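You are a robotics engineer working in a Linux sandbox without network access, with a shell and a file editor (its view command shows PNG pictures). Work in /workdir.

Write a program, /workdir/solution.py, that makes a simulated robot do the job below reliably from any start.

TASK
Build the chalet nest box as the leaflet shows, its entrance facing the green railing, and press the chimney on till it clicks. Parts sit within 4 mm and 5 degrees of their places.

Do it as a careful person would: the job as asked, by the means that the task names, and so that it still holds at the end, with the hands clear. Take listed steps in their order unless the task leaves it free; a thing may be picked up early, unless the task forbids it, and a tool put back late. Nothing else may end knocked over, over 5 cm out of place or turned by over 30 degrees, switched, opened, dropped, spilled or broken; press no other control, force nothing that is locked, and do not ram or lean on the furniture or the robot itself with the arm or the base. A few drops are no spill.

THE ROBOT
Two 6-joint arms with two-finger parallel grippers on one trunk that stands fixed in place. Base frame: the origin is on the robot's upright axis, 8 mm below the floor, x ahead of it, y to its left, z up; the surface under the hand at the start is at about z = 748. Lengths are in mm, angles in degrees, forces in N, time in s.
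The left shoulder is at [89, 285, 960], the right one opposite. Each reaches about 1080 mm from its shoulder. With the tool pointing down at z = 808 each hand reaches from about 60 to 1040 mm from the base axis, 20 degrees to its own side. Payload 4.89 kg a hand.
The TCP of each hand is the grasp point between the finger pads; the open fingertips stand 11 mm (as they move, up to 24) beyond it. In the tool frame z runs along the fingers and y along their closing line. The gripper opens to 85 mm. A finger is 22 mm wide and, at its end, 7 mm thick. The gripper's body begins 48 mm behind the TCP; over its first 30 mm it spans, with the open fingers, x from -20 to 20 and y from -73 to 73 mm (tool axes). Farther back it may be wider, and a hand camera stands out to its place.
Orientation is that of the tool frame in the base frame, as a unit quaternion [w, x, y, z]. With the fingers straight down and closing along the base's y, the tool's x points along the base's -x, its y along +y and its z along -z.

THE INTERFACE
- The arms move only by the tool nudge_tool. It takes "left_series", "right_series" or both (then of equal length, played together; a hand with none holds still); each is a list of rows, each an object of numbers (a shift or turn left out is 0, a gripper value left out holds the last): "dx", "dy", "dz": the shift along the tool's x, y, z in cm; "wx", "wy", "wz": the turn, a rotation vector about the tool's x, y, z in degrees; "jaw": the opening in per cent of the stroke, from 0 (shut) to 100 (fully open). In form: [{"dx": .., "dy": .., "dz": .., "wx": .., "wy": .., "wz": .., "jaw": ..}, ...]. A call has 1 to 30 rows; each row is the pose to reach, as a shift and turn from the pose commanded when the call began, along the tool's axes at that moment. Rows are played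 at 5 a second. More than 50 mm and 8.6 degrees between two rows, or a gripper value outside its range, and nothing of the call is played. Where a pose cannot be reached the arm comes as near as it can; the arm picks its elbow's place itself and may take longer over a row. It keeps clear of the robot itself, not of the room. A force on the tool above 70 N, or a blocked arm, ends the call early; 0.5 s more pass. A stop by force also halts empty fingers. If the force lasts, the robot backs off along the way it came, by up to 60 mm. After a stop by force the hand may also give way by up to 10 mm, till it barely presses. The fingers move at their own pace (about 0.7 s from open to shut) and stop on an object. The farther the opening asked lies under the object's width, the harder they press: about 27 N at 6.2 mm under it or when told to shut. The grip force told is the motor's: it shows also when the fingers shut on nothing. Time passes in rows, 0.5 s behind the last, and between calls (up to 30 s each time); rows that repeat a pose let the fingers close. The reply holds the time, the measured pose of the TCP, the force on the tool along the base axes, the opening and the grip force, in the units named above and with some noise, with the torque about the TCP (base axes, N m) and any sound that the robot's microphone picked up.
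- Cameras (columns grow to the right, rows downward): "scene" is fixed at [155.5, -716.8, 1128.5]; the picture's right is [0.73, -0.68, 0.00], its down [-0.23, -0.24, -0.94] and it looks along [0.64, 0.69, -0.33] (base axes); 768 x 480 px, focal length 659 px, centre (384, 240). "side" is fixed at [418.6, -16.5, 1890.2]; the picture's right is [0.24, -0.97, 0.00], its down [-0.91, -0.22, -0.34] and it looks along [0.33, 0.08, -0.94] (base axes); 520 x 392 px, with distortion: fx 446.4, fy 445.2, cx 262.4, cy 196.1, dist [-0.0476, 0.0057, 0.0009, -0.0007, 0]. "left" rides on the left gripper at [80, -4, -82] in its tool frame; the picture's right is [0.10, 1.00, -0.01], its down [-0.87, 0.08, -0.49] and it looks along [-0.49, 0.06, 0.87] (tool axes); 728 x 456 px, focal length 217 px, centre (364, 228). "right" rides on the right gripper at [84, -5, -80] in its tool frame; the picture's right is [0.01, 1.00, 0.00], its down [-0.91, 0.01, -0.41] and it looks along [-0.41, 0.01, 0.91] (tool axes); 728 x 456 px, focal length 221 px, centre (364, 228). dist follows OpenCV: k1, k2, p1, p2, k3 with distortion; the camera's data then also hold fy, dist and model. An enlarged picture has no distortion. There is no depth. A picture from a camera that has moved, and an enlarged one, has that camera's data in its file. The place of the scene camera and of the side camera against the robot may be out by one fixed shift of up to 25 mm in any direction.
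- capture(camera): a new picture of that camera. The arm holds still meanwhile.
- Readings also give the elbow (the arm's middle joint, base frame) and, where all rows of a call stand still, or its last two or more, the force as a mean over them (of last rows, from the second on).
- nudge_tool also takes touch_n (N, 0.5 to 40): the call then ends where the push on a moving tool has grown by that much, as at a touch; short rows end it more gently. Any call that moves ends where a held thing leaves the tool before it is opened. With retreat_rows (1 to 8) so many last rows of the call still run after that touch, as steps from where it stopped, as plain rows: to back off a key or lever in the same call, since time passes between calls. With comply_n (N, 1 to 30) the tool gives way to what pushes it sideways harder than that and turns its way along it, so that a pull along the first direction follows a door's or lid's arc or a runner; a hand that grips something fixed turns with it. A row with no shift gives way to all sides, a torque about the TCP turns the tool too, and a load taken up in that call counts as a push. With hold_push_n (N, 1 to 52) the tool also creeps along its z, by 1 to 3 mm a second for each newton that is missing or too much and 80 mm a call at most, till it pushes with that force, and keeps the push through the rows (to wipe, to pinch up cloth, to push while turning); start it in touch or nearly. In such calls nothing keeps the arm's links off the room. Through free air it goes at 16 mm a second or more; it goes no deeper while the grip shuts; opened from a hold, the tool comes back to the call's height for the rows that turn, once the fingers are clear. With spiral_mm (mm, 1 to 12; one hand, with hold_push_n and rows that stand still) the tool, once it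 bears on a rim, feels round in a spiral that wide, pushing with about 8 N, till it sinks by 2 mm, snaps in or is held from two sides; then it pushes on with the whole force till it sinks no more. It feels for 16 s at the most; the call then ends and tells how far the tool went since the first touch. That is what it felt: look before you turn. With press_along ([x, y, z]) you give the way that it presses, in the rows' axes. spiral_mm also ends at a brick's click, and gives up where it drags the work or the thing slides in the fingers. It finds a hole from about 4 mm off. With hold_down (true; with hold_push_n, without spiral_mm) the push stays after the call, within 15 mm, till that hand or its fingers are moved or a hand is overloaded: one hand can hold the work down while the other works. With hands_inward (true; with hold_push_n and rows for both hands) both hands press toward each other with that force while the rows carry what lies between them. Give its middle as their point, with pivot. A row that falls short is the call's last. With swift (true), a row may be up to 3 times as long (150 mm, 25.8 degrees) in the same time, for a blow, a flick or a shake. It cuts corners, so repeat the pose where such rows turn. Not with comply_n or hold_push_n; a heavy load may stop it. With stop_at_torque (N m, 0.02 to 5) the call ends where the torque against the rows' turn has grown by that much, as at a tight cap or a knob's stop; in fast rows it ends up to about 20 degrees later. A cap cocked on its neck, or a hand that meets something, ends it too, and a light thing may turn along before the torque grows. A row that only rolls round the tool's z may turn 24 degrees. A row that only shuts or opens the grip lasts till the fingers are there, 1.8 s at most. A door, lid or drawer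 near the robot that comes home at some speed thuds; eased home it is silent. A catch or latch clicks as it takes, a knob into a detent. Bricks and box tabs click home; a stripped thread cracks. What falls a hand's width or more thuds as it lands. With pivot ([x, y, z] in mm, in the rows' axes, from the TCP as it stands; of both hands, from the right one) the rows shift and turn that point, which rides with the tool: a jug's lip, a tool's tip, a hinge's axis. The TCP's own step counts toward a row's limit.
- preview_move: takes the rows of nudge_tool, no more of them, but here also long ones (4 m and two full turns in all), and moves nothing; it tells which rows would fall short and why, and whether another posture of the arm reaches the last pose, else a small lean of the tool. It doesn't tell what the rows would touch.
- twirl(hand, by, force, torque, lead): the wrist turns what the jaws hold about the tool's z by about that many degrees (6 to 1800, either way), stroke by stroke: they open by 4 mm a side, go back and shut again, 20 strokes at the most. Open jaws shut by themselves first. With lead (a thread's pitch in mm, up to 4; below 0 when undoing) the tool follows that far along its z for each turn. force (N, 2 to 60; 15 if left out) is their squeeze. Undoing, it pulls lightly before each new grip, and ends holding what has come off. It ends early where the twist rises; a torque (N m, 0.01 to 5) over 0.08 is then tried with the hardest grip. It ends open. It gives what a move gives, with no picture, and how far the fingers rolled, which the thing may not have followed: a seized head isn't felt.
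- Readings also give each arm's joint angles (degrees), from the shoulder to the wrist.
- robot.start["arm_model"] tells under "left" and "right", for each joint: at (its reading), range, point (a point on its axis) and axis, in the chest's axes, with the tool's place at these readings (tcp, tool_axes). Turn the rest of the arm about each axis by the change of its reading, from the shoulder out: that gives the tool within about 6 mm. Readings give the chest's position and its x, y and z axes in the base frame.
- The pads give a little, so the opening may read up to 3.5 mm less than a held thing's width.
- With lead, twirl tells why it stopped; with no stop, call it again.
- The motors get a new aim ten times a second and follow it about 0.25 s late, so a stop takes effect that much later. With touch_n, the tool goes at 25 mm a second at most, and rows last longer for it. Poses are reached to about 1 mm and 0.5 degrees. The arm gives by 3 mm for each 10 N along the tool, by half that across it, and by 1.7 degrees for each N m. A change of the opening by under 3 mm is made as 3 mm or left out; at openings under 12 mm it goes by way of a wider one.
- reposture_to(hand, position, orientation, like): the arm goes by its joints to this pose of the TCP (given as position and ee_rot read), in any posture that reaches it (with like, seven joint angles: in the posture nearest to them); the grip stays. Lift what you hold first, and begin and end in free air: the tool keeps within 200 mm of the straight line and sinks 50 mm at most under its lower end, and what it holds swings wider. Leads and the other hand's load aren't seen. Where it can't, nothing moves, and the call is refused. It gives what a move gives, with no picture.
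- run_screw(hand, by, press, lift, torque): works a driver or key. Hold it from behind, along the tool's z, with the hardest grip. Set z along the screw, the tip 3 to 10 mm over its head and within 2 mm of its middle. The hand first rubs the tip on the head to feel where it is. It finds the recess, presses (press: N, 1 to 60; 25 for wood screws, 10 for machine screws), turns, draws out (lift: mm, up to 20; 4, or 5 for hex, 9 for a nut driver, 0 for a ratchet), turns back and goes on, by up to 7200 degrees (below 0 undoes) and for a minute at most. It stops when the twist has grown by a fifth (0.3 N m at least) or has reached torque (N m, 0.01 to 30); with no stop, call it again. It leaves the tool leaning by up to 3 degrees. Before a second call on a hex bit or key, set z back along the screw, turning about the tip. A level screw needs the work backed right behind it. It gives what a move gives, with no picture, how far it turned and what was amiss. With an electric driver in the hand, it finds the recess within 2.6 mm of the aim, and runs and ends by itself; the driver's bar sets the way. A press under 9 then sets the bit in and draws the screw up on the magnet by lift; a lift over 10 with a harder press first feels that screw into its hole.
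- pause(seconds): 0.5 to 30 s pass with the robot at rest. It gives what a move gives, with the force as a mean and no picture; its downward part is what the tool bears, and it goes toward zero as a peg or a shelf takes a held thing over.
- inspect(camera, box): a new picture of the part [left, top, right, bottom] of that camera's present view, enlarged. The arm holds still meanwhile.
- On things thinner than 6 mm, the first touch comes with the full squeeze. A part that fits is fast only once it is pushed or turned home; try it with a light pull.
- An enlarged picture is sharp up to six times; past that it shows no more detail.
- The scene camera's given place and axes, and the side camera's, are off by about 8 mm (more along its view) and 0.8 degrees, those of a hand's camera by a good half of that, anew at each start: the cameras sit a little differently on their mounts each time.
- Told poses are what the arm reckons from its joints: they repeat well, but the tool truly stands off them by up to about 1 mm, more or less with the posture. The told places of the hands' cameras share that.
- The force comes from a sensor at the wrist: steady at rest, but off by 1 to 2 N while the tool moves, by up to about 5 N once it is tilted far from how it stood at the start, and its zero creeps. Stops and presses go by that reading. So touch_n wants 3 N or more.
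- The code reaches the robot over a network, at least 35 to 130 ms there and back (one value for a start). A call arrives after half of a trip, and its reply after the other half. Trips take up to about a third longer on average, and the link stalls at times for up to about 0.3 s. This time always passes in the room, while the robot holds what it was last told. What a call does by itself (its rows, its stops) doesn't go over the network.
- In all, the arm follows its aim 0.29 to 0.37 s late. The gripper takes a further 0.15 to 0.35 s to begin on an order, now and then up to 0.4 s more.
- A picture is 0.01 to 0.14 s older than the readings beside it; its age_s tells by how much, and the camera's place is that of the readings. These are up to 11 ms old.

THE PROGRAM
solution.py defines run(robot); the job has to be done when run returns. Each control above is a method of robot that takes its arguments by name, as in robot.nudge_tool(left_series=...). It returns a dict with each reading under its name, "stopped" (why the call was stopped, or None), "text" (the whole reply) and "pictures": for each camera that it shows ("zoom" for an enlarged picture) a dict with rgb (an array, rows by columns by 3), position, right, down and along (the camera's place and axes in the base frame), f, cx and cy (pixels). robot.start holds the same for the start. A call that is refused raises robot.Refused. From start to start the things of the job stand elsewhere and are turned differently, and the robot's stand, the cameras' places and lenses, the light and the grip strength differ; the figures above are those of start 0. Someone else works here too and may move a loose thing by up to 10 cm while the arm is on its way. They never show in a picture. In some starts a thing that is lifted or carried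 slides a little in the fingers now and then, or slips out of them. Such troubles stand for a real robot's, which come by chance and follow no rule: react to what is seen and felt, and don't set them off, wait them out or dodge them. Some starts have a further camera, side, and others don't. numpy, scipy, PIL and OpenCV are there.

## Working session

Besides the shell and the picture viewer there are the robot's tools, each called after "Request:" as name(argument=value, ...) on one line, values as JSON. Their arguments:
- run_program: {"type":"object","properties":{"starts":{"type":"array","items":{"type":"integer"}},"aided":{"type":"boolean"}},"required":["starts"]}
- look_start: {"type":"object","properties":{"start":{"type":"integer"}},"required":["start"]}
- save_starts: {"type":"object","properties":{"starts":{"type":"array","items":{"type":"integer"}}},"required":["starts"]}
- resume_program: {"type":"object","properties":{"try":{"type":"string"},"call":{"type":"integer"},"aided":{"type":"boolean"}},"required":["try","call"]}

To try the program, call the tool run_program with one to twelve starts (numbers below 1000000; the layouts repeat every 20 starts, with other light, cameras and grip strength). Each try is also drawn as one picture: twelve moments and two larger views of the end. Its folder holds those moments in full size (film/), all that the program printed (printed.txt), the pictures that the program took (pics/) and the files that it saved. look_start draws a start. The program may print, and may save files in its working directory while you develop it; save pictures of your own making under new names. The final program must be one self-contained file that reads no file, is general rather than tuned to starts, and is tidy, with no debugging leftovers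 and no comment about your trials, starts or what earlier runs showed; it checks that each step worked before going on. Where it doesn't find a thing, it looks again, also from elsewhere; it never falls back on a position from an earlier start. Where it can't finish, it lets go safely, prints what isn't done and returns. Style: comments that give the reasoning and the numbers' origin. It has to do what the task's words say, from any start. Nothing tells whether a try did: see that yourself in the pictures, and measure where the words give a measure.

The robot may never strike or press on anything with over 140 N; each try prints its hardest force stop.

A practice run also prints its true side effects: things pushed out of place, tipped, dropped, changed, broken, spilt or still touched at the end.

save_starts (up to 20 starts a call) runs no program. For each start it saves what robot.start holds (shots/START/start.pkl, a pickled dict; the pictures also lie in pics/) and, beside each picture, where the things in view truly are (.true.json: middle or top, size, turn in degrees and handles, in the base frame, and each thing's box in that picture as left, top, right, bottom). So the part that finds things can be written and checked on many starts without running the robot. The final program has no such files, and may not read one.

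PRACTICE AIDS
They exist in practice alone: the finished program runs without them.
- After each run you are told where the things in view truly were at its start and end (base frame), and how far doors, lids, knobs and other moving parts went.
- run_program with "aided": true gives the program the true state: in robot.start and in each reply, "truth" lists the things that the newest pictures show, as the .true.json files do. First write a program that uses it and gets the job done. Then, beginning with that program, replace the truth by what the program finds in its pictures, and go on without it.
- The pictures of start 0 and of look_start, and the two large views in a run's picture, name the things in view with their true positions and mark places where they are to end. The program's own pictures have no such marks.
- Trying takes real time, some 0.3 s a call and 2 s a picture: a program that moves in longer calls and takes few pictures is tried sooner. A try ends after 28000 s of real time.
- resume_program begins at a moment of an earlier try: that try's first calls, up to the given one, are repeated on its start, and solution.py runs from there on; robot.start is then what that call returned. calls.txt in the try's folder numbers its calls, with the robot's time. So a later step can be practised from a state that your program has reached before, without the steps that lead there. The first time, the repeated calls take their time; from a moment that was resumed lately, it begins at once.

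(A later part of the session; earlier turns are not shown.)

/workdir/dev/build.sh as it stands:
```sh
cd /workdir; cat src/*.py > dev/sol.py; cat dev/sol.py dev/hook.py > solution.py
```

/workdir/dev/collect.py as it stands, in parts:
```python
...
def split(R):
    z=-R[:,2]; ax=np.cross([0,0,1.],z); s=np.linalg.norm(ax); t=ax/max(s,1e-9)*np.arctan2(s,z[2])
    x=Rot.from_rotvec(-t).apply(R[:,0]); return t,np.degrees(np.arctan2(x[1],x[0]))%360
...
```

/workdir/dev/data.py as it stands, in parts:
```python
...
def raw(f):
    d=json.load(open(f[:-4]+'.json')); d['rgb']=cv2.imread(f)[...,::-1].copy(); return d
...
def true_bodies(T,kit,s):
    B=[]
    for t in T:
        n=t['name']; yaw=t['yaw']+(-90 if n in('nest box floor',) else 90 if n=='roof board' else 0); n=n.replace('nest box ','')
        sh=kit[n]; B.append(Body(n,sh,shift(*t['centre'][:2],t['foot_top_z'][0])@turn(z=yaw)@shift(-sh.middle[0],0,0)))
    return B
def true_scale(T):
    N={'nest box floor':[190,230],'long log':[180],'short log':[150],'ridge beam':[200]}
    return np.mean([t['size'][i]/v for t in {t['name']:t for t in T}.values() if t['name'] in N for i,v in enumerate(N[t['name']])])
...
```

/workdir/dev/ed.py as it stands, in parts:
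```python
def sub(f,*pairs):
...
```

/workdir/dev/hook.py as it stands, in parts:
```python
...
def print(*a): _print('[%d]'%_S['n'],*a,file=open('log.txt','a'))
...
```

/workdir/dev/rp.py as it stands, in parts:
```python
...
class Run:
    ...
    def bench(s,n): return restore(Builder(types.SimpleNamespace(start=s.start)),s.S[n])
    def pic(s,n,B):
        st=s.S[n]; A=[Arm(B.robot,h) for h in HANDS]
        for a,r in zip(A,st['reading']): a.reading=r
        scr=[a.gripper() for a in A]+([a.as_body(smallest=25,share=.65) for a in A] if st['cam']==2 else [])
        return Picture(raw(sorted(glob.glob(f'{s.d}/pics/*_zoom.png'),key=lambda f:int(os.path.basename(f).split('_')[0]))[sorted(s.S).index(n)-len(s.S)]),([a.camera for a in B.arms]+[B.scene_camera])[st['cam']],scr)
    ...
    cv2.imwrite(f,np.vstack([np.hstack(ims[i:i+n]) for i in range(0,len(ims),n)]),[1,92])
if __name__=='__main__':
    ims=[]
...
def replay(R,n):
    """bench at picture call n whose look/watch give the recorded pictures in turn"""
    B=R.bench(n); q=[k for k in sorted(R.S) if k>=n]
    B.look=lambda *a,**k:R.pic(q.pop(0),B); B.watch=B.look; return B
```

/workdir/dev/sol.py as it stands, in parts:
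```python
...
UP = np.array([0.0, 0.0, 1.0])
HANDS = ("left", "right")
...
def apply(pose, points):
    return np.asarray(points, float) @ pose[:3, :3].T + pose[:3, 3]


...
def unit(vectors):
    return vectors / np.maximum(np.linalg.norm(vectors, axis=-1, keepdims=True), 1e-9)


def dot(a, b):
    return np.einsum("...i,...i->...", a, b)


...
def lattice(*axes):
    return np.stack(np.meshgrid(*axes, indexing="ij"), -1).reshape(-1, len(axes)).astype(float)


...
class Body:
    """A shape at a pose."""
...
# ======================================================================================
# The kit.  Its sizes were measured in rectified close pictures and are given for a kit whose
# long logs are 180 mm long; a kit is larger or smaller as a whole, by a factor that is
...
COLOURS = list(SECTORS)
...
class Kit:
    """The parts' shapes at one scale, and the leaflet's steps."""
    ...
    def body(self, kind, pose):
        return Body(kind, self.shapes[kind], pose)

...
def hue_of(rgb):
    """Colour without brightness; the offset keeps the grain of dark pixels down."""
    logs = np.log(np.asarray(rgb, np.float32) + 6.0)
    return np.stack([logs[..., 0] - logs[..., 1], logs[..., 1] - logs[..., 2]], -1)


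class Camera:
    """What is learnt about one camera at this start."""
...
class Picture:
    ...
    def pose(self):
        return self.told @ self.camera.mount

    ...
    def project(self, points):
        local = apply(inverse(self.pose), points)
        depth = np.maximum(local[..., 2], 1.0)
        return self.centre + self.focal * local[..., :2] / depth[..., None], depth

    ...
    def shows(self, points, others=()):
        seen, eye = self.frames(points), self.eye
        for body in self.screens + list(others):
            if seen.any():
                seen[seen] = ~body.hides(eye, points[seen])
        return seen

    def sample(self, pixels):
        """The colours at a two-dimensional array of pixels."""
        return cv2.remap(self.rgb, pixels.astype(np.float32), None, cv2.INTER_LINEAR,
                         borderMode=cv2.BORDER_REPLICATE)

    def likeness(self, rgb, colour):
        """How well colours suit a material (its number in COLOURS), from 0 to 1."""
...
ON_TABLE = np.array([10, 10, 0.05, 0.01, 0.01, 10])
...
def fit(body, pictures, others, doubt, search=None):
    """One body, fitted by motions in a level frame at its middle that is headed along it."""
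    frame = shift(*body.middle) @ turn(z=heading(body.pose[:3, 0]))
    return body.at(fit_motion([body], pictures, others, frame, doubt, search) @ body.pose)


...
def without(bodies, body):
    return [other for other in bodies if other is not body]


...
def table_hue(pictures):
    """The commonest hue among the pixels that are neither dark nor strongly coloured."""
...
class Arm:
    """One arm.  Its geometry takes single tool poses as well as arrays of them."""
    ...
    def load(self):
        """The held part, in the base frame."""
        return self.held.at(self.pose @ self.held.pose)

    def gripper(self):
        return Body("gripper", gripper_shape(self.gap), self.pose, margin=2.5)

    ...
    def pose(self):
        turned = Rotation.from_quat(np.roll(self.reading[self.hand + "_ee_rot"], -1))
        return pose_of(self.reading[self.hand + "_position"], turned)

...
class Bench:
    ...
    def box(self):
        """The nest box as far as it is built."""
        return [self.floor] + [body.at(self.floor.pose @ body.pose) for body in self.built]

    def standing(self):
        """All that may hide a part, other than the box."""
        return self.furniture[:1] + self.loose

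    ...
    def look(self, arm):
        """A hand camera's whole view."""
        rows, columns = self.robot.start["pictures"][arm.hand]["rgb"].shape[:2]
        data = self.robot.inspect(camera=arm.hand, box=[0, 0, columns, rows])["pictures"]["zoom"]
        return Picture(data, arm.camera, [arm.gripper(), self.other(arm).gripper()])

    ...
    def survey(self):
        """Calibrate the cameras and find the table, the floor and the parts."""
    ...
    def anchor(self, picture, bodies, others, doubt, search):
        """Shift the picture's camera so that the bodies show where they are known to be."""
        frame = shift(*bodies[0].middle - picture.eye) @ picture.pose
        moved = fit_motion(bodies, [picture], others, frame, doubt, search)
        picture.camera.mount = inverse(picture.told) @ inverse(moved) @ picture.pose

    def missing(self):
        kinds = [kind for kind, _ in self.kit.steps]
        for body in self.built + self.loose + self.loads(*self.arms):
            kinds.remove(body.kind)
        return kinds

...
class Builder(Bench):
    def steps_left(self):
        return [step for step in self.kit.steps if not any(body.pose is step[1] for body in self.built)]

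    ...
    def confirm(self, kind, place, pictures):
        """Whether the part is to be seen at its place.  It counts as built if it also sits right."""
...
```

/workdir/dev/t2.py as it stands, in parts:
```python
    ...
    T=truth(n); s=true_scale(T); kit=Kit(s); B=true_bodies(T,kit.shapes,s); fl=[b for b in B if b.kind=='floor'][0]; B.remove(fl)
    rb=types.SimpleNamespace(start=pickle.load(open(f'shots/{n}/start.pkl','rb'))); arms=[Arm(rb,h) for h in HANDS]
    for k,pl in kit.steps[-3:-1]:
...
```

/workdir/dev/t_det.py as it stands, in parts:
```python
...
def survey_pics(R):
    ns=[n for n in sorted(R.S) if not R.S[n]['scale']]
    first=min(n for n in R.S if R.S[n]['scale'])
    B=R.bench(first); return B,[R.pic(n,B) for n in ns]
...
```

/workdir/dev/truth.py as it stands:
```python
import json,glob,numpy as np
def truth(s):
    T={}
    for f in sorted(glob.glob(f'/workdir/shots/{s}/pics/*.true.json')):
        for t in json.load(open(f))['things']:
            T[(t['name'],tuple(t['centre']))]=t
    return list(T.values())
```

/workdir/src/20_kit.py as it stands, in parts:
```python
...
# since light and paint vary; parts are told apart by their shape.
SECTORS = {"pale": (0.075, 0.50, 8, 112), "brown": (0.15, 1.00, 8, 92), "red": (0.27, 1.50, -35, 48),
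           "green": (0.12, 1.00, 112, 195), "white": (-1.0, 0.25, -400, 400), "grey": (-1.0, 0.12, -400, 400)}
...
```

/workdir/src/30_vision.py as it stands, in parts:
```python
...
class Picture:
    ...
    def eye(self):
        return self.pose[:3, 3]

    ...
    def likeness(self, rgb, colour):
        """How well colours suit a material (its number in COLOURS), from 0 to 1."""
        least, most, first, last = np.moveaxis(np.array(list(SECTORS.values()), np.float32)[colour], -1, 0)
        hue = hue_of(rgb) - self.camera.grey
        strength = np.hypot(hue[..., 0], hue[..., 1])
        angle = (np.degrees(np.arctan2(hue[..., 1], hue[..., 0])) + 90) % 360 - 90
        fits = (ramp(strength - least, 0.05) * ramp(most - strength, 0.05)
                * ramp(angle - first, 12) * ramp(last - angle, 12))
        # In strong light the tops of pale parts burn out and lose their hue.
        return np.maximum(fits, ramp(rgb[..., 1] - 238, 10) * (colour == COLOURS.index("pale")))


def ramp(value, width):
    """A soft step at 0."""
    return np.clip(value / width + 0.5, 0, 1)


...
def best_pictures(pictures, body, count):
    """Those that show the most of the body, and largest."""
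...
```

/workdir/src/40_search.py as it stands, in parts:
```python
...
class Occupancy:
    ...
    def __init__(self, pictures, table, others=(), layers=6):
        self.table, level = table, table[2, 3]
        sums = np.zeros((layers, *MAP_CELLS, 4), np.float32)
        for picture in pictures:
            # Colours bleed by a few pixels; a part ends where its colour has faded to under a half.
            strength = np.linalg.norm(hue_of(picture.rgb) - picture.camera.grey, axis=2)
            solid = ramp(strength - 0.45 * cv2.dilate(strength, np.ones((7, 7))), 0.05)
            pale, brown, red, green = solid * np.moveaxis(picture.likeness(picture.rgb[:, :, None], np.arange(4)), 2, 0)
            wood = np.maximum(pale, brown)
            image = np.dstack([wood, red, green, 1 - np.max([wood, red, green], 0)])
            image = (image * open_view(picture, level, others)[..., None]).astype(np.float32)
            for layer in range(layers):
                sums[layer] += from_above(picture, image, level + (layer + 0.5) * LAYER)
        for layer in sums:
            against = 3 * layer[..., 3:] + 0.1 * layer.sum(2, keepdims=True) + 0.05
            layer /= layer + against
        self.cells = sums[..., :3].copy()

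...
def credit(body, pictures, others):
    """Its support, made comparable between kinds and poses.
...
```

```bash
cd /workdir && sh dev/build.sh && cat > dev/t_hue.py <<'E'
from data import *
import pickle,types
from multiprocessing import Pool
def one(n):
    st=pickle.load(open(f'shots/{n}/start.pkl','rb')); T=truth(n); s=true_scale(T); kit=Kit(s)
    B=true_bodies([t for t in T if t['name'].replace('nest box ','') in kit.shapes],kit.shapes,s); out={}
    rob=types.SimpleNamespace(start=st); A=[Arm(rob,h) for h in HANDS]
    for c in ('left','right','scene'):
        cam=Camera(); p=Picture(st['pictures'][c],cam,[a.gripper() for a in A])
        fl=next(b for b in B if b.kind=='floor')
        bare=apply(fl.pose,lattice(range(-350,350,15),range(-350,350,15),[0])); bare=bare[p.shows(bare,B)]
        cam.grey=table_hue([p]) if c!='scene' else np.median(hue_of(p.sample(p.project(bare)[0][None])[0]),0)
        if c=='scene':
            Bench.anchor(None,p,[fl]+without(B,fl),[],[30,30,20,1.5,1.5,1],(60,60,0,0,0,0)); Bench.anchor(None,p,[fl]+without(B,fl),[],[30,30,20,1.5,1.5,1],(4,4,40,0,0,2))
        else: Bench.anchor(None,p,[fl]+without(B,fl),[],[8,8,8,.7,.7,.7],(10,10,0,0,0,0))
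        out[c,'table',1]=(np.median(hue_of(p.sample(p.project(bare)[0][None])[0]),0),np.median(p.sample(p.project(bare)[0][None])[0],0),cam.grey)
        acc={}
        for b in B:
            sh=b.shape; N=sh.skin_normal@b.pose[:3,:3].T; P=apply(b.pose,sh.skin)+N
            seen=dot(N,unit(p.eye-P))>0.35; seen[seen]=p.shows(P[seen],B)
            if not seen.any(): continue
            rgb=p.sample(p.project((P-N)[seen])[0][None])[0]
            for r,col,nz in zip(rgb,sh.skin_colour[seen],N[seen,2]): acc.setdefault((c,b.kind.split()[-1 if 'gable' in b.kind else 0]+' '+COLOURS[col],int(nz>.5)),[]).append(r)
        for k,v in acc.items():
            if len(v)>6: out[k]=(np.median(hue_of(np.array(v)),0),np.median(v,0),p.likeness(np.array(v),COLOURS.index(k[1].split()[1])).mean())
    return n,out
if __name__=='__main__':
    with Pool(2) as P: R=dict(P.map(one,sorted(int(d) for d in os.listdir('shots'))))
    pickle.dump(R,open('dev/hues.pkl','wb'))
E
time python dev/t_hue.py && cat > dev/huep.py <<'E'
import pickle,numpy as np,cv2
np.set_printoptions(suppress=True,precision=2,linewidth=200)
R=pickle.load(open('dev/hues.pkl','rb')); im=np.full((760,1000,3),255,np.uint8)
C={'short pale':(0,200,200),'gable pale':(200,150,0),'floor pale':(200,0,200),'long brown':(0,128,255),'floor brown':(30,70,120),'roof brown':(255,0,0),'roof red':(0,0,255),'ridge green':(0,160,0),'table':(100,100,100)}
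f=lambda v:(int(340+v[0]*500),int(600-v[1]*500))
for a in np.arange(-.6,1.5,.2): cv2.line(im,f((a,-1)),f((a,2)),(220,)*3); cv2.line(im,f((-1,a)),f((2,a)),(220,)*3); cv2.putText(im,'%.1f'%a,f((a,-.28)),0,.4,0); cv2.putText(im,'%.1f'%a,f((-.67,a)),0,.4,0)
A={}
for n,o in R.items():
    for (c,k,up),v in o.items():
        if k not in C: continue
        g=o[c,'table',1][2]; h=v[0]-g if k!='table' else g
        if c=='left': cv2.circle(im,f(h),3,C[k],-1 if up else 1)
        A.setdefault((k,up,c=='scene'),[]).append((np.hypot(*h),np.degrees(np.arctan2(h[1],h[0])),v[2] if k!='table' else np.abs(v[0]-g).max(),n))
for i,(c,col) in enumerate(C.items()): cv2.putText(im,c,(60,20+20*i),0,.6,col,2)
for k,v in sorted(A.items()):
    if k[2]: continue
    v=np.array(v); print(k[:2],len(v),'str',np.percentile(v[:,0],[0,3,50,97,100]),'ang',np.percentile((v[:,1]+90)%360-90,[0,3,50,97,100]).round(),'like',np.percentile(v[:,2],[0,3,10,50]),'worst',v[np.argsort(v[:,2])[:4],3])
cv2.imwrite('v/a.png',im)
E
python dev/huep.py
```

```text
('floor brown', 0) 137 str [0.22 0.27 0.38 0.53 0.57] ang [28. 34. 50. 66. 70.] like [0.61 0.77 0.9  1.  ] worst [155. 151. 141.   7.]
('floor brown', 1) 198 str [0.24 0.27 0.36 0.49 0.55] ang [25. 33. 52. 66. 70.] like [0.85 0.98 1.   1.  ] worst [146. 176.   4. 148.]
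('floor pale', 0) 193 str [0.22 0.24 0.33 0.45 0.5 ] ang [29. 38. 56. 71. 73.] like [0.49 0.81 0.95 1.  ] worst [  4. 149. 138. 117.]
('floor pale', 1) 197 str [0.04 0.09 0.2  0.29 0.37] ang [ 33.  43.  65. 104. 186.] like [0.4  0.87 1.   1.  ] worst [153. 161. 171. 115.]
('gable pale', 0) 169 str [0.16 0.19 0.29 0.38 0.44] ang [31. 42. 63. 75. 78.] like [0.66 0.87 0.92 1.  ] worst [176. 172. 108. 152.]
('gable pale', 1) 195 str [0.1  0.14 0.22 0.31 0.36] ang [29. 45. 64. 79. 99.] like [0.56 0.88 1.   1.  ] worst [149. 171. 165. 146.]
('long brown', 0) 200 str [0.33 0.37 0.49 0.68 0.75] ang [21. 29. 49. 65. 67.] like [0.72 0.85 0.93 1.  ] worst [155. 106. 131. 108.]
('long brown', 1) 200 str [0.22 0.31 0.42 0.57 0.67] ang [22. 32. 52. 67. 71.] like [0.58 0.89 0.98 1.  ] worst [146. 147. 175. 170.]
('ridge green', 0) 147 str [0.03 0.19 0.37 0.5  0.54] ang [ 70. 132. 147. 159. 171.] like [0.26 0.47 0.75 0.97] worst [131.   3. 140. 111.]
('ridge green', 1) 157 str [0.02 0.24 0.37 0.47 0.53] ang [ 62. 140. 152. 164. 231.] like [0.   0.89 0.96 1.  ] worst [146. 147. 175.   8.]
('roof brown', 0) 132 str [0.25 0.32 0.44 0.6  0.67] ang [ 0. 15. 45. 59. 63.] like [0.2  0.66 0.97 1.  ] worst [155. 106. 179. 146.]
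('roof brown', 1) 188 str [0.21 0.23 0.34 0.5  0.61] ang [16. 27. 52. 67. 72.] like [0.81 1.   1.   1.  ] worst [106. 175. 149. 152.]
('roof red', 0) 116 str [0.02 0.14 0.44 0.59 0.64] ang [-23.  -6.  14.  35.  40.] like [0.   0.46 0.64 1.  ] worst [170. 155. 149.   7.]
('roof red', 1) 198 str [0.42 0.46 0.54 0.68 0.82] ang [-17. -11.  11.  31.  46.] like [0.61 0.93 1.   1.  ] worst [172. 141. 106. 168.]
('short pale', 0) 195 str [0.18 0.19 0.27 0.39 0.44] ang [22. 41. 60. 74. 79.] like [0.72 0.88 0.94 1.  ] worst [155. 106. 133. 152.]
('short pale', 1) 200 str [0.04 0.1  0.17 0.26 0.33] ang [  8.  43.  66. 109. 138.] like [0.24 0.74 0.9  1.  ] worst [114. 153. 169. 171.]
('table', 1) 200 str [0.01 0.03 0.1  0.22 0.26] ang [-44.   1.  71. 166. 211.] like [0.   0.   0.   0.01] worst [117. 121. 169.  10.]
real	0m45.198s
user	1m26.352s
sys	0m1.393s
```

View /workdir/v/a.png

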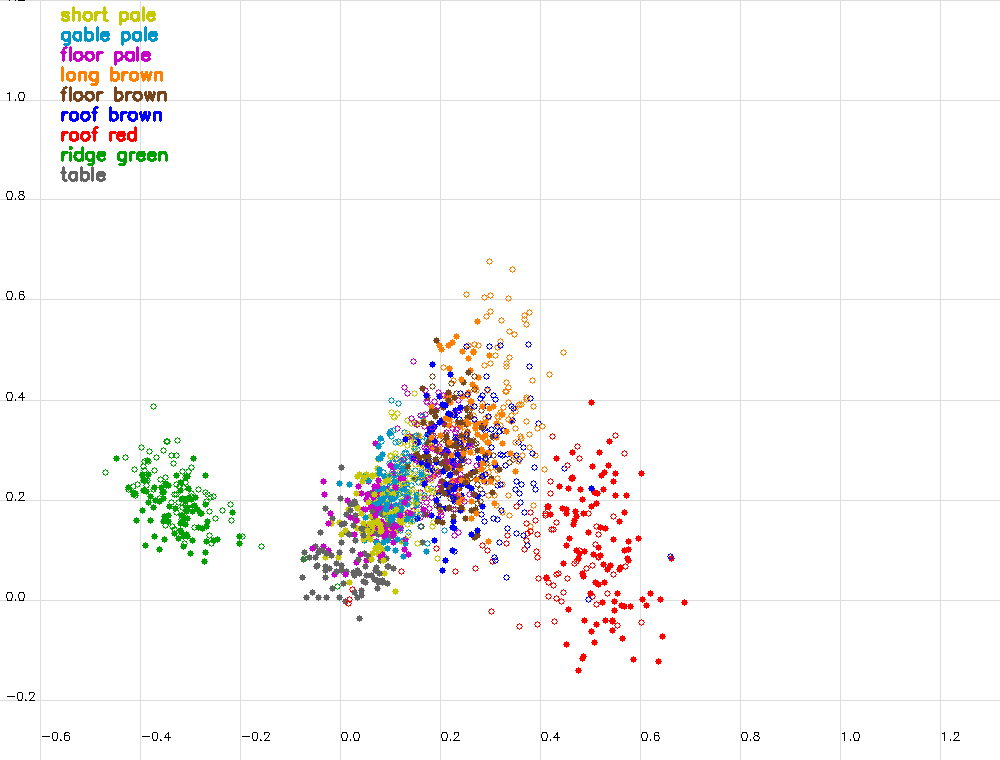

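```bash
cd /workdir && cat > /tmp/a.py <<'E'
import sys; sys.path.insert(0,'dev')
from rp import *
np.set_printoptions(precision=2)
H=pickle.load(open('dev/hues.pkl','rb'))
for n in (17,114,153,169,171):
  for c in ('left','right','scene'):
    o=H[n]; print(n,c,'grey',o[c,'table',1][2],o[c,'table',1][1].round(),*[(up,o[c,'short pale',up][0]-o[c,'table',1][2],o[c,'short pale',up][1].round().tolist()) for up in (1,0) if (c,'short pale',up) in o])
R=Run('021_17'); B=R.bench(105); p=R.pic(105,B); print(p.camera.grey,B.arms[1].camera.grey)
for uv in ((342,200),(277,200),(200,130),(215,100),(310,100),(560,60),(100,120),(410,300)):
    rgb=p.rgb[uv[1],uv[0]]; h=hue_of(rgb)-p.camera.grey; print(uv,rgb.round(),h,np.hypot(*h).round(2),np.degrees(np.arctan2(h[1],h[0])).round(),p.likeness(rgb,0))
E
python /tmp/a.py | sed 's/array//g; s/, dtype=float32//g'
```

```text
17 left grey [0.   0.26] [133. 131.  97.] (1, ([0.11, 0.02]), [208.0, 188.0, 141.0]) (0, ([0.19, 0.08]), [96.0, 78.0, 54.0])
17 right grey [0.15 0.15] [143. 122. 102.] (1, ([0.1 , 0.03]), [226.0, 175.0, 145.0]) (0, ([0.16, 0.07]), [107.0, 78.0, 61.0])
17 scene grey [0.11 0.17] [139. 124. 103.] (1, ([0.09, 0.02]), [199.0, 162.0, 133.0]) (0, ([0.16, 0.07]), [115.0, 88.0, 68.0])
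114 left grey [0.05 0.07] [196. 185. 174.] (1, ([-0.  ,  0.09]), [252.0, 241.0, 207.0]) (0, ([0.15, 0.18]), [144.0, 116.0, 90.0])
114 right grey [0.07 0.06] [190. 177. 167.] (1, ([-0.01,  0.05]), [240.0, 227.0, 203.0]) (0, ([0.15, 0.17]), [154.0, 122.0, 95.0])
114 scene grey [0.07 0.04] [155. 145. 139.] (1, ([0.07, 0.11]), [225.0, 198.0, 172.0]) (0, ([0.13, 0.16]), [114.0, 92.0, 75.0])
153 left grey [-0.    0.09] [144. 142. 128.] (1, ([0.02, 0.03]), [208.0, 206.0, 181.0]) (0, ([0.19, 0.15]), [106.0, 86.0, 66.0])
153 right grey [0.04 0.19] [178. 170. 140.] (1, ([-0.03,  0.03]), [254.0, 253.0, 202.0]) (0, ([0.15, 0.14]), [128.0, 104.0, 72.0])
153 scene grey [-0.01  0.22] [127. 128. 101.] (1, ([0.09, 0.07]), [222.0, 205.0, 152.0]) (0, ([0.13, 0.13]), [107.0, 94.0, 64.0])
169 left grey [0.06 0.14] [154. 144. 124.] (1, ([0.06, 0.08]), [218.0, 195.0, 153.0]) (0, ([0.14, 0.16]), [116.0, 93.0, 67.0])
169 right grey [0.01 0.14] [132. 131. 114.] (1, ([0.03, 0.07]), [204.0, 198.0, 160.0]) (0, ([0.11, 0.14]), [121.0, 106.0, 79.0])
169 scene grey [-0.01  0.16] [140. 141. 120.] (1, ([0.08, 0.08]), [207.0, 196.0, 151.0]) (0, ([0.13, 0.16]), [115.0, 101.0, 72.0])
171 left grey [0.07 0.04] [155. 143. 137.] (1, ([-0.02,  0.15]), [190.0, 183.0, 150.0]) (0, ([0.1 , 0.25]), [114.0, 96.0, 70.0])
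171 right grey [0.23 0.1 ] [191. 150. 134.] (1, ([-0.05,  0.14]), [235.0, 196.0, 153.0]) (0, ([0.1 , 0.27]), [153.0, 109.0, 73.0])
171 scene grey [ 0.19 -0.01] [156. 128. 129.] (1, ([0.03, 0.16]), [212.0, 171.0, 148.0]) (0, ([0.1 , 0.21]), [119.0, 88.0, 71.0])
[0.14 0.2 ] [0.14 0.19]
(342, 200) [243. 185. 146.] [0.13 0.03] 0.13 14.0 0.9837755
(277, 200) [254. 205. 161.] [0.07 0.04] 0.08 27.0 0.5714484
(200, 130) [254. 212. 167.] [0.04 0.04] 0.05 45.0 0.02947244
(215, 100) [100.  71.  51.] [0.18 0.1 ] 0.2 29.0 1.0
(310, 100) [131. 110.  86.] [0.03 0.04] 0.05 54.0 0.0
(560, 60) [116. 102.  87.] [-0.02 -0.04] 0.05 -115.0 0.0
(100, 120) [176. 153. 123.] [-0.    0.01] 0.01 97.0 0.0
(410, 300) [52. 48. 34.] [-0.06  0.09] 0.11 126.0 0.0
```

```bash
cd /workdir && cat > dev/t_glow.py <<'E'
from data import *
import pickle,types
from multiprocessing import Pool
np.set_printoptions(suppress=True,precision=2,linewidth=200)
def one(n):
    st=pickle.load(open(f'shots/{n}/start.pkl','rb')); T=truth(n); s=true_scale(T); kit=Kit(s)
    B=true_bodies([t for t in T if t['name'].replace('nest box ','') in kit.shapes],kit.shapes,s); out=[]
    rob=types.SimpleNamespace(start=st); A=[Arm(rob,h) for h in HANDS]
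    for c in ('left','right'):
        cam=Camera(); p=Picture(st['pictures'][c],cam,[a.gripper() for a in A]); fl=next(b for b in B if b.kind=='floor')
        bare=lattice(range(480,860,6),range(-480,520,6),[fl.pose[2,3]]); bare=bare[p.shows(bare,[Body(b.kind,b.shape,b.pose,8) for b in B])]
        cam.grey=table_hue([p]); Bench.anchor(None,p,[fl]+without(B,fl),[],[8,8,8,.7,.7,.7],(10,10,0,0,0,0)); tops=[]
        for b in B:
            if b.kind!='short log': continue
            b2=fit(b,[p],without(B,b),ON_TABLE/5,(2,3,0,0,0,1))
            P=apply(b2.pose,lattice(np.arange(-40,41,8)*s,[0],[40*s])); tops+=list(P[p.shows(P+UP,without(B,b))])
        out.append((n,c,cam.grey,p.project(bare)[0],p.project(np.array(tops).reshape(-1,3))[0]))
    return out
if __name__=='__main__':
    with Pool(2) as P: R=sum(P.map(one,sorted(int(d) for d in os.listdir('shots'))),[])
    pickle.dump(R,open('dev/glow.pkl','wb'))
E
python dev/t_glow.py; cat > /tmp/a.py <<'E'
import sys; sys.path.insert(0,'dev')
from t_glow import *
O=[]
for n,c,g,bare,tops in pickle.load(open('dev/glow.pkl','rb')):
    cam=Camera(); cam.grey=g; p=Picture(raw(f'shots/{n}/pics/000_{c}.png'),cam)
    rgb=p.rgb[::6,::6].reshape(-1,3); t=rgb[(np.linalg.norm(hue_of(rgb)-g,axis=1)<.06)&(rgb[:,1]>60)].mean(1)
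    b,tp=p.sample(bare[None])[0],p.sample(tops[None])[0]; lev=np.percentile(t,75); lk=p.likeness(tp,0)
    bad=tp[lk<.6].mean(1)/lev if (lk<.6).any() else [9]
    O.append((n,c=='right',lev,*np.percentile(b.mean(1)/lev,[10,50,90,99]),p.likeness(b,0).mean(),lk.mean(),*np.percentile(bad,[10,50]),*np.percentile(tp.mean(1)/lev,[10,50])))
O=np.array(O); print(np.percentile(O,[0,5,50,95,100],axis=0)); print(O[np.argsort(O[:,8])[:14]]); print(O[np.argsort(-O[:,6])[:5]]); print(O[np.argsort(-O[:,7])[:5]])
E
python /tmp/a.py
```

```text
[[  0.     0.    94.09   0.53   0.7    0.85   0.89   0.     0.05   0.47   0.55   0.33   0.51]
 [  4.95   0.   115.86   0.63   0.79   0.95   1.01   0.     0.7    1.28   1.29   0.75   1.08]
 [129.5    0.5  147.42   0.72   0.91   1.02   1.07   0.     1.     9.     9.     1.25   1.34]
 [174.05   1.   190.54   0.82   0.97   1.08   1.38   0.05   1.     9.     9.     1.52   1.58]
 [179.     1.   207.08   0.86   1.02   1.13   1.76   0.08   1.     9.     9.     1.65   1.7 ]]
[[114.     1.   190.5    0.79   0.97   1.04   1.06   0.     0.05   1.16   1.17   1.16   1.17]
 [153.     0.   146.35   0.68   0.93   1.1    1.46   0.05   0.25   1.41   1.43   1.26   1.42]
 [169.     1.   140.24   0.81   0.93   1.     1.08   0.     0.32   1.31   1.35   1.31   1.35]
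 [146.     1.   137.95   0.56   0.8    0.96   1.     0.04   0.44   0.47   0.55   0.36   0.51]
 [  0.     0.   145.54   0.68   0.86   0.98   1.03   0.01   0.52   0.83   0.96   0.83   1.02]
 [171.     1.   179.28   0.8    0.94   1.01   1.04   0.     0.57   1.1    1.12   1.04   1.09]
 [173.     0.   123.02   0.65   0.82   1.     1.37   0.03   0.58   1.58   1.6    1.52   1.58]
 [ 18.     1.   135.52   0.68   0.89   1.     1.5    0.04   0.65   1.65   1.65   1.65   1.65]
 [169.     0.   153.38   0.72   0.91   1.06   1.11   0.     0.68   1.35   1.39   1.14   1.35]
 [111.     0.   178.85   0.62   0.83   0.95   1.     0.     0.7    1.17   1.18   1.03   1.15]
 [147.     1.   146.77   0.71   0.91   0.99   1.03   0.01   0.7    0.68   0.73   0.33   1.06]
 [171.     0.   158.49   0.73   0.91   1.05   1.09   0.01   0.71   1.12   1.14   1.1    1.12]
 [161.     1.   199.69   0.69   0.89   1.     1.21   0.06   0.75   1.11   1.12   1.11   1.18]
 [  0.     1.   134.6    0.78   0.94   1.04   1.18   0.01   0.77   1.04   1.05   1.05   1.55]]
[[158.     0.   123.2    0.68   0.85   1.07   1.76   0.05   1.     9.     9.     1.34   1.39]
 [158.     1.   115.96   0.72   0.92   1.06   1.68   0.03   1.     9.     9.     1.45   1.53]
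 [ 18.     0.   124.01   0.67   0.84   1.02   1.67   0.06   1.     9.     9.     1.54   1.6 ]
 [118.     0.   135.33   0.63   0.8    1.02   1.58   0.07   1.     9.     9.     1.22   1.32]
 [118.     1.   123.52   0.74   0.9    1.05   1.53   0.01   1.     9.     9.     1.46   1.52]]
[[153.     1.   176.02   0.8    0.92   1.04   1.41   0.08   1.     9.     9.     1.34   1.35]
 [118.     0.   135.33   0.63   0.8    1.02   1.58   0.07   1.     9.     9.     1.22   1.32]
 [ 18.     0.   124.01   0.67   0.84   1.02   1.67   0.06   1.     9.     9.     1.54   1.6 ]
 [ 17.     1.   131.39   0.72   0.94   1.02   1.07   0.06   0.9    1.34   1.34   1.35   1.47]
 [ 17.     0.   127.54   0.67   0.91   1.06   1.11   0.06   0.78   1.36   1.42   1.39   1.48]]
```

```bash
cd /workdir && cat > /tmp/a.py <<'E'
import sys; sys.path.insert(0,'dev')
from rp import *
np.set_printoptions(precision=0)
for r in ('021_17','021_18','021_31','020_12'):
    R=Run(r); first=min(n for n in R.S if R.S[n]['scale']); B=R.bench(first)
    L={0:[],1:[],2:[]}
    for n in sorted(R.S)[:40]:
        p=R.pic(n,B); rgb=p.rgb[:300:4,::4].reshape(-1,3)
        bare=apply(B.table,lattice(range(-380,200,12),range(-600,600,12),[0])); bare=bare[p.shows(bare,[Body(b.kind,b.shape,b.pose,8) for b in B.standing()+B.box()])]
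        b=p.sample(p.project(bare)[0][None])[0]; L[R.S[n]['cam']].append(int(np.percentile(b[:,0],95)))
    print(r,L)
E
python /tmp/a.py
```

```text
021_17 {0: [158, 153, 158, 156, 170, 160, 162, 150, 165, 182, 157, 162, 158, 158], 1: [168, 148, 162, 170, 177, 167, 167, 168, 146, 158, 160, 145, 153, 151, 162, 166, 162], 2: [161, 199, 200, 211, 200, 183, 190, 201, 183]}
021_18 {0: [143, 133, 128, 141, 152, 130, 142, 151, 110, 122, 133, 136, 123, 137, 138, 139, 141, 143, 125, 160, 143, 152, 139, 149], 1: [152, 143, 142, 137, 143, 151, 144, 164], 2: [129, 120, 121, 125, 127, 127, 124, 123]}
021_31 {0: [139, 140, 118, 143, 134, 139, 127, 132, 136, 119, 136, 123, 147, 136, 138, 139, 137, 135, 124, 123, 202, 199, 174], 1: [143, 153, 149, 147, 133, 141, 133, 140, 116, 119], 2: [145, 157, 158, 167, 196, 215, 216]}
020_12 {0: [152, 156, 162, 160, 157, 167, 142, 150, 154, 153, 160, 148, 154, 150, 157, 164, 146, 163], 1: [177, 169, 178, 176, 178, 160, 170, 170, 159, 172, 160, 170, 165], 2: [159, 154, 154, 154, 151, 154, 156, 151, 155]}
```

```bash
cd /workdir && cat dev/ed.py && cat > /tmp/e.py <<'E'
import sys; sys.path.insert(0,'dev')
from ed import sub
sub('30_vision.py',
'''        # In strong light the tops of pale parts burn out and lose their hue.
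        return np.maximum(fits, ramp(rgb[..., 1] - 238, 10) * (colour == COLOURS.index("pale")))
''','''        return np.maximum(fits, self.glare(rgb) * (colour == COLOURS.index("pale")))

    @functools.cached_property
    def table_red(self):
        """The red of the table where it is well lit; the exposure differs from picture to picture."""
        rgb = self.rgb[::6, ::6].reshape(-1, 3)
        bare = (np.linalg.norm(hue_of(rgb) - self.camera.grey, axis=1) < 0.06) & (rgb[:, 1] > 60)
        return np.percentile(rgb[bare, 0], 85) if bare.mean() > 0.05 else 255

    def glare(self, rgb):
        """In full light the tops of pale parts burn out and lose their hue, but they outshine the table."""
        return ramp(rgb[..., 0] - min(1.15 * self.table_red, 243), 12)
''')
sub('40_search.py','''            solid = ramp(strength - 0.45 * cv2.dilate(strength, np.ones((7, 7))), 0.05)
''','''            solid = ramp(strength - 0.45 * cv2.dilate(strength, np.ones((7, 7))), 0.05)
            solid = np.maximum(solid, picture.glare(picture.rgb))
''')
sub('20_kit.py','"pale": (0.075, 0.50, 8, 112), "brown": (0.15, 1.00, 8, 92)','"pale": (0.075, 0.55, -10, 115), "brown": (0.15, 1.00, 0, 92)','(0.27, 1.50, -35, 48)','(0.27, 1.50, -35, 52)')
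E
cat > dev/t_surv.py <<'E'
from t_det import *
from multiprocessing import Pool
def one(a):
    R=Run(a); B0,P=survey_pics(R); n0=len(B0.missing()); q=list(P); B=B0; B.loose=[]; B.floor=B.kit=None
    for x in B.arms: x.camera.mount=np.eye(4); x.go=lambda *a,**k:None
    B.look=lambda arm:q.pop(0); B.look_over_table=lambda ys:[q.pop(0) for _ in list(q)]; B.set_up_scene_camera=lambda:None
    t=time.process_time(); B.survey(); s={}
    for p in B.loose: s.setdefault(p.kind,[]).append(credit(p,best_pictures(P,p,4),without(B.standing(),p)+B.box()))
    return '%s was %d missing %s cpu %.0f '%(a[5:],n0,B.missing(),time.process_time()-t)+' '.join('%s %.2f'%(k[:5],min(v)) for k,v in sorted(s.items()))
if __name__=='__main__':
    D=[x for a in sys.argv[1:] for x in sorted(glob.glob('runs/'+(a.replace('_','_start') if '_' in a else a+'_*')))]
    with Pool(2) as P:
        for r in P.imap(one,D): print(r,flush=True)
E
python dev/t_surv.py 021 > /tmp/before.txt; python /tmp/e.py && sh dev/build.sh && python dev/t_surv.py 021; cat /tmp/before.txt
```

```text
def sub(f,*pairs):
    f='/workdir/src/'+f; s=open(f).read()
    for a,b in zip(pairs[::2],pairs[1::2]):
        if isinstance(a,tuple):
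            i=s.index(a[0]); j=len(s) if a[1] is None else s.index(a[1],i); s=s[:i]+b+s[j:]
        else:
            assert s.count(a)==1,(s.count(a),a); s=s.replace(a,b)
    open(f,'w').write(s)
021_start15 was 0 missing [] cpu 33 chimn 0.70 entra 0.72 long  0.76 plain 0.70 ridge 0.82 roof  0.84 short 0.74
021_start16 was 0 missing [] cpu 33 chimn 0.91 entra 0.70 long  0.74 plain 0.68 ridge 0.85 roof  0.83 short 0.66
021_start17 was 3 missing [] cpu 34 chimn 0.82 entra 0.61 long  0.67 plain 0.61 ridge 0.73 roof  0.73 short 0.56
021_start18 was 0 missing [] cpu 31 chimn 0.86 entra 0.78 long  0.76 plain 0.77 ridge 0.84 roof  0.86 short 0.66
021_start19 was 0 missing [] cpu 34 chimn 0.75 entra 0.70 long  0.75 plain 0.68 ridge 0.80 roof  0.82 short 0.71
021_start24 was 0 missing [] cpu 34 chimn 0.84 entra 0.75 long  0.69 plain 0.79 ridge 0.84 roof  0.86 short 0.74
021_start30 was 0 missing [] cpu 31 chimn 0.64 entra 0.61 long  0.68 plain 0.69 ridge 0.81 roof  0.78 short 0.69
021_start31 was 0 missing [] cpu 34 chimn 0.79 entra 0.58 long  0.66 plain 0.65 ridge 0.65 roof  0.77 short 0.60
021_start15 was 0 missing [] cpu 33 chimn 0.70 entra 0.72 long  0.76 plain 0.69 ridge 0.82 roof  0.83 short 0.74
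021_start16 was 0 missing [] cpu 33 chimn 0.91 entra 0.70 long  0.74 plain 0.68 ridge 0.85 roof  0.83 short 0.66
021_start17 was 3 missing ['short log', 'short log', 'short log'] cpu 59 chimn 0.81 entra 0.61 long  0.66 plain 0.61 ridge 0.73 roof  0.73 short 0.52
021_start18 was 0 missing [] cpu 31 chimn 0.86 entra 0.76 long  0.76 plain 0.77 ridge 0.84 roof  0.86 short 0.65
021_start19 was 0 missing [] cpu 33 chimn 0.75 entra 0.70 long  0.75 plain 0.68 ridge 0.80 roof  0.82 short 0.71
021_start24 was 0 missing [] cpu 49 chimn 0.84 entra 0.73 long  0.69 plain 0.79 ridge 0.84 roof  0.86 short 0.73
021_start30 was 0 missing [] cpu 31 chimn 0.64 entra 0.61 long  0.68 plain 0.69 ridge 0.81 roof  0.75 short 0.69
021_start31 was 0 missing [] cpu 47 chimn 0.79 entra 0.60 long  0.65 plain 0.65 ridge 0.65 roof  0.76 short 0.60
```

```bash
cd /workdir && cat > dev/t_conf.py <<'E'
from rp import *
import re
from multiprocessing import Pool
def one(a):
    R=Run(a); K=sorted(R.S); O=[]
    for n in K:
        if R.S[n]['by']!='advance': continue
        row=[]
        for nxt in (0,1):
            B=replay(R,n); st=B.steps_left(); v=[]
            if len(st)<=nxt: continue
            if nxt: B.built.append(B.kit.body(*st[0]))
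            c=credit; sol.credit=lambda *x:(v.append(c(*x)),v[-1])[1]
            B.confirm(*st[nxt],[B.look()]); sol.credit=c; row.append(v[-1])
        O.append(st[0][0][:2]+' '+'/'.join('%2d'%(100*x) for x in row))
    return a[5:]+' '+' '.join(O)
if __name__=='__main__':
    D=[x for a in sys.argv[1:] for x in sorted(glob.glob('runs/'+(a.replace('_','_start') if '_' in a else a+'_*')))]
    with Pool(2) as P:
        for r in P.imap(one,D): print(r,flush=True)
E
python dev/t_conf.py 021 020; cd dev; python -c "
from data import *
print(true_scale(truth(17)),[(t['name'],t['size']) for t in truth(17)][::2])"
```

```text
021_start15 lo 75/27 lo 74/ 7 sh 79/ 2 sh 81/10 lo 84/ 9 lo 82/12 sh 82/ 1 sh 81/ 6 lo 85/ 2 lo 79/13 en 74/ 9 pl 83/-3 ri 87/-3
021_start16 lo 77/35 lo 77/14 sh 80/ 5 sh 82/16 lo 81/17 lo 76/10 sh 78/ 1 sh 79/14 lo 76/ 4 lo 79/15 en 79/ 1 pl 77/ 0 ri 85/-3 ro 86/ 2 ro 73/17 ch 94
021_start17 lo 74/20 lo 76/19 sh 77/ 9 sh 78/ 8 lo 77/ 1 lo 77/11 sh 76/10
021_start18 lo 82/31 lo 72/12 sh 74/ 5 sh 82/18 lo 80/ 7 lo 80/ 8 sh 81/ 8 sh 79/ 9 lo 77/ 4 lo 83/13 en 69/ 4 pl 79/-2
021_start19 lo 74/20 lo 78/16 sh 81/15 sh 79/19 lo 81/ 0 lo 77/16 sh 82/11 sh 77/24 lo 73/ 1 lo 75/-1 en 70/ 6 pl 69/-3 ri 77/-3 ro 75/-1 ro 86/14 ch 98
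021_start24 lo 87/20 lo 77/13 sh 79/ 6 sh 83/22 lo 85/ 3 lo 81/ 0 sh 81/ 4 sh 82/ 8 lo 82/ 3 lo 86/ 1 en 73/ 2 pl 78/-3 ri 82/-3 ro 85/ 0
021_start30 lo 76/22 lo 76/ 2 sh 75/-2 sh 79/ 1 lo 81/15 lo 80/-2 sh 82/-2 sh 79/ 4 lo 82/ 6 lo 79/ 0 en 70/-2 pl 79/-3 ri 82/-2 ro 83/ 0 ro 84/10 ch 96
021_start31 lo 67/21 lo 72/11 sh 69/ 9 sh 79/ 3 lo 80/ 4 lo 73/12 sh 78/ 1
020_start1 lo 72/18 lo 74/12 sh 79/12 sh 77/13 lo 76/ 6 lo 78/ 5 sh 84/ 5 sh 79/10 lo 80/ 0 lo 77/ 3 en 76/ 1 pl 76/ 0 ri 85/-3 ro 86/ 0 ro 78/15 ch 98
020_start10 lo 67/21 lo 74/14 sh 70/15 sh 81/ 0 lo 78/ 7 lo 76/11 sh 83/ 5 sh 81/ 0 lo 79/ 2 lo 81/15 en 74/ 0 pl 78/-3 ri 78/-1 ro 74/-3
020_start12 lo 71/23 lo 72/24 sh 68/ 6 sh 71/ 4 lo 74/11 lo 70/24 sh 68/ 4 sh 72/ 8 lo 73/ 7 lo 75/14 en 77/ 0 pl 75/ 0 ri 81/-2 ro 81/ 3 ro 83/ 3 ch 92
020_start13 lo 70/27 lo 80/26 sh 83/ 6 sh 80/15 lo 83/ 9 lo 77/20 sh 81/ 6 sh 80/10 lo 79/ 0 lo 81/ 9 en 80/ 5 pl 76/-3 ri 85/-1 ro 86/ 2 ro 80/20 ch 94
020_start5 lo 77/22 lo 80/13 sh 82/ 5 sh 73/ 6 lo 74/ 2 lo 78/12 sh 76/ 2 sh 74/ 4 lo 78/ 1 lo 78/ 6 en 78/ 3 pl 74/-3 ri 87/-3 ro 86/ 2 ro 80/17 ch 94
020_start7 lo 73/23 lo 76/24 sh 77/ 0 sh 81/ 8 lo 82/ 7 lo 77/15 sh 81/ 5 sh 76/16 lo 78/ 2 lo 80/11 en 72/ 3 pl 78/-3 ri 84/-3 ro 86/ 0 ro 75/14 ch 86
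020_start8 lo 80/18 lo 74/ 6 sh 78/ 6 sh 81/20 lo 80/ 4 lo 82/ 4 sh 78/ 1 sh 82/18 lo 75/ 1 lo 82/ 1 en 74/ 1 pl 79/-3 ri 80/-2 ro 73/ 0 ro 80/20 ch 97
020_start9 lo 77/16 lo 75/22 sh 70/ 3 sh 74/ 5 lo 75/ 2 lo 75/13 sh 70/ 3 sh 79/ 6 lo 79/ 3 lo 85/13 en 76/ 4 pl 72/-3 ri 79/-3 ro 78/ 1 ro 67/13 ch 93
0.9546084413933384 [('nest box floor', [181.0, 220.0, 50.0]), ('long log', [172.0, 13.0, 38.0]), ('short log', [143.0, 13.0, 38.0]), ('long log', [172.0, 13.0, 38.0]), ('short log', [143.0, 13.0, 38.0]), ('long log', [172.0, 13.0, 38.0]), ('plain gable', [143.0, 13.0, 57.0]), ('roof board', [111.0, 191.0, 21.0])]
```

```bash
cd /workdir && for s in 15 18 24 31; do N=200 python dev/sm.py 021_$s > /tmp/s$s.txt; head -1 /tmp/s$s.txt; l=$(grep -n DROP /tmp/s$s.txt | tail -1 | cut -d: -f1); tail -n +$l /tmp/s$s.txt | head -12 | cut -c1-170; done
```

```text
== 021_start15 scale 0.998 min sight 0.76 meas 0.66 box 0.50 conf 0.00 downs 14 maxcost 1245  
   [598] DROP roof board seat [800. 221. 916.] over floor
   [607] confirm 0.04 [-0.8 -3.1 -3.9 0.1 -3.9 3.1] box 0.50 NOT BUILT
   [607] stock: missing [] new [roof board, [760., 193., 799.], [-0. , 0.9, 0.3], 0.82] gone []
   [608] GET_AT roof board [760.1 192.7 799.3]
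   [608] no hand can get at the roof board
   [617] GET_AT roof board [760.2 192.7 799.3]
   [617] no hand can get at the roof board
   [626] GET_AT roof board [759.8 192.9 799.3]
   [626] no hand can get at the roof board
   [635] GET_AT roof board [760.3 193. 799.3]
   [635] no hand can get at the roof board
   [644] GET_AT roof board [760.2 192.8 799.3]
== 021_start18 scale 0.998 min sight 0.62 meas 0.62 box 0.40 conf 0.00 downs 12 maxcost 1109  
   [422] DROP ridge beam seat [553. 165. 990.] over floor
   [432] confirm 0.01 [-0. -0.6 -8.2 0. 0.4 0.7] box 0.51 NOT BUILT
   [432] stock: missing [] new [ridge beam, [550., 143., 857.], [0.9, 0.2, 0.5], 0.74] gone []
   [434] PICK ridge beam [549.5 142.7 856.7] left cost 165 pitch -12 lean 23
   [443] the ridge beam was not to be had where it had been
   [454] confirm 0.01 [5.6 1.5 -3.7 -0. -7.6 -1.1] box 0.43 NOT BUILT
   [454] stock: missing [] new [ridge beam, [549., 146., 857.], [0.9, 0.2, 0.5], 0.81] gone []
   [456] PICK ridge beam [549.3 146.1 856.5] left cost 142 lean 16
   [464] the ridge beam was not to be had where it had been
   [473] confirm 0.00 [2.6 -2.3 -7.3 0. -2.3 -0.2] box 0.46 NOT BUILT
   [473] stock: missing [] new [ridge beam, [549., 150., 857.], [-0.9, -0.2, 0.5], 0.79] gone []
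   [475] PICK ridge beam [548.9 150.5 856.8] left cost 146 pitch -24 lean -16
== 021_start24 scale 1.028 min sight 0.72 meas 0.66 box 0.47 conf 0.03 downs 16 maxcost 1289  
   [571] DROP roof board seat [506. 65. 929.] over floor
   [582] confirm 0.03 [-1.1 -2.3 -5.2 -0.1 -0.8 -0.4] box 0.65 NOT BUILT
   [582] stock: missing [] new [roof board, [383., 15., 747.], [-0., -0., -1.], 0.80] gone []
   [584] GET_AT roof board [383.2 15.1 746.7]
   [591] the roof board had to be pushed free
   [602] stock: missing [] new [roof board, [386., -28., 747.], [-0., -0., -1.], 0.83] gone []
   [602] GET_AT roof board [385.8 -28.2 746.9]
   [608] the roof board had to be pushed free
   [618] stock: missing [] new [roof board, [385., 17., 747.], [0., 0., -1.], 0.81] gone []
   [618] GET_AT roof board [385.3 16.6 747. ]
   [625] the roof board had to be pushed free
   [636] stock: missing [] new [roof board, [388., -26., 747.], [0., 0., -1.], 0.81] gone []
== 021_start31 scale 1.044 min sight 0.83 meas 0.62 box 0.45 conf 0.03 downs 8 maxcost 1108  
   [275] DROP short log seat [854. -157. 912.] 
   [284] confirm 0.03 [0.4 0.7 -6.2 0. -5.1 -0.1] box 0.62 NOT BUILT
   [284] stock: missing [] new [short log, [923., -55., 765.], [0. , 0.6, 0.8], 0.78] gone []
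   [285] GET_AT short log [922.5 -54.6 764.9]
   [285] no hand can get at the short log
   [294] GET_AT short log [922.4 -54.5 764.9]
   [294] no hand can get at the short log
   [303] GET_AT short log [922.3 -54.5 764.9]
   [303] no hand can get at the short log
   [311] GET_AT short log [922.4 -54.4 764.9]
   [311] no hand can get at the short log
   [322] GET_AT short log [922.2 -54.5 764.9]
```

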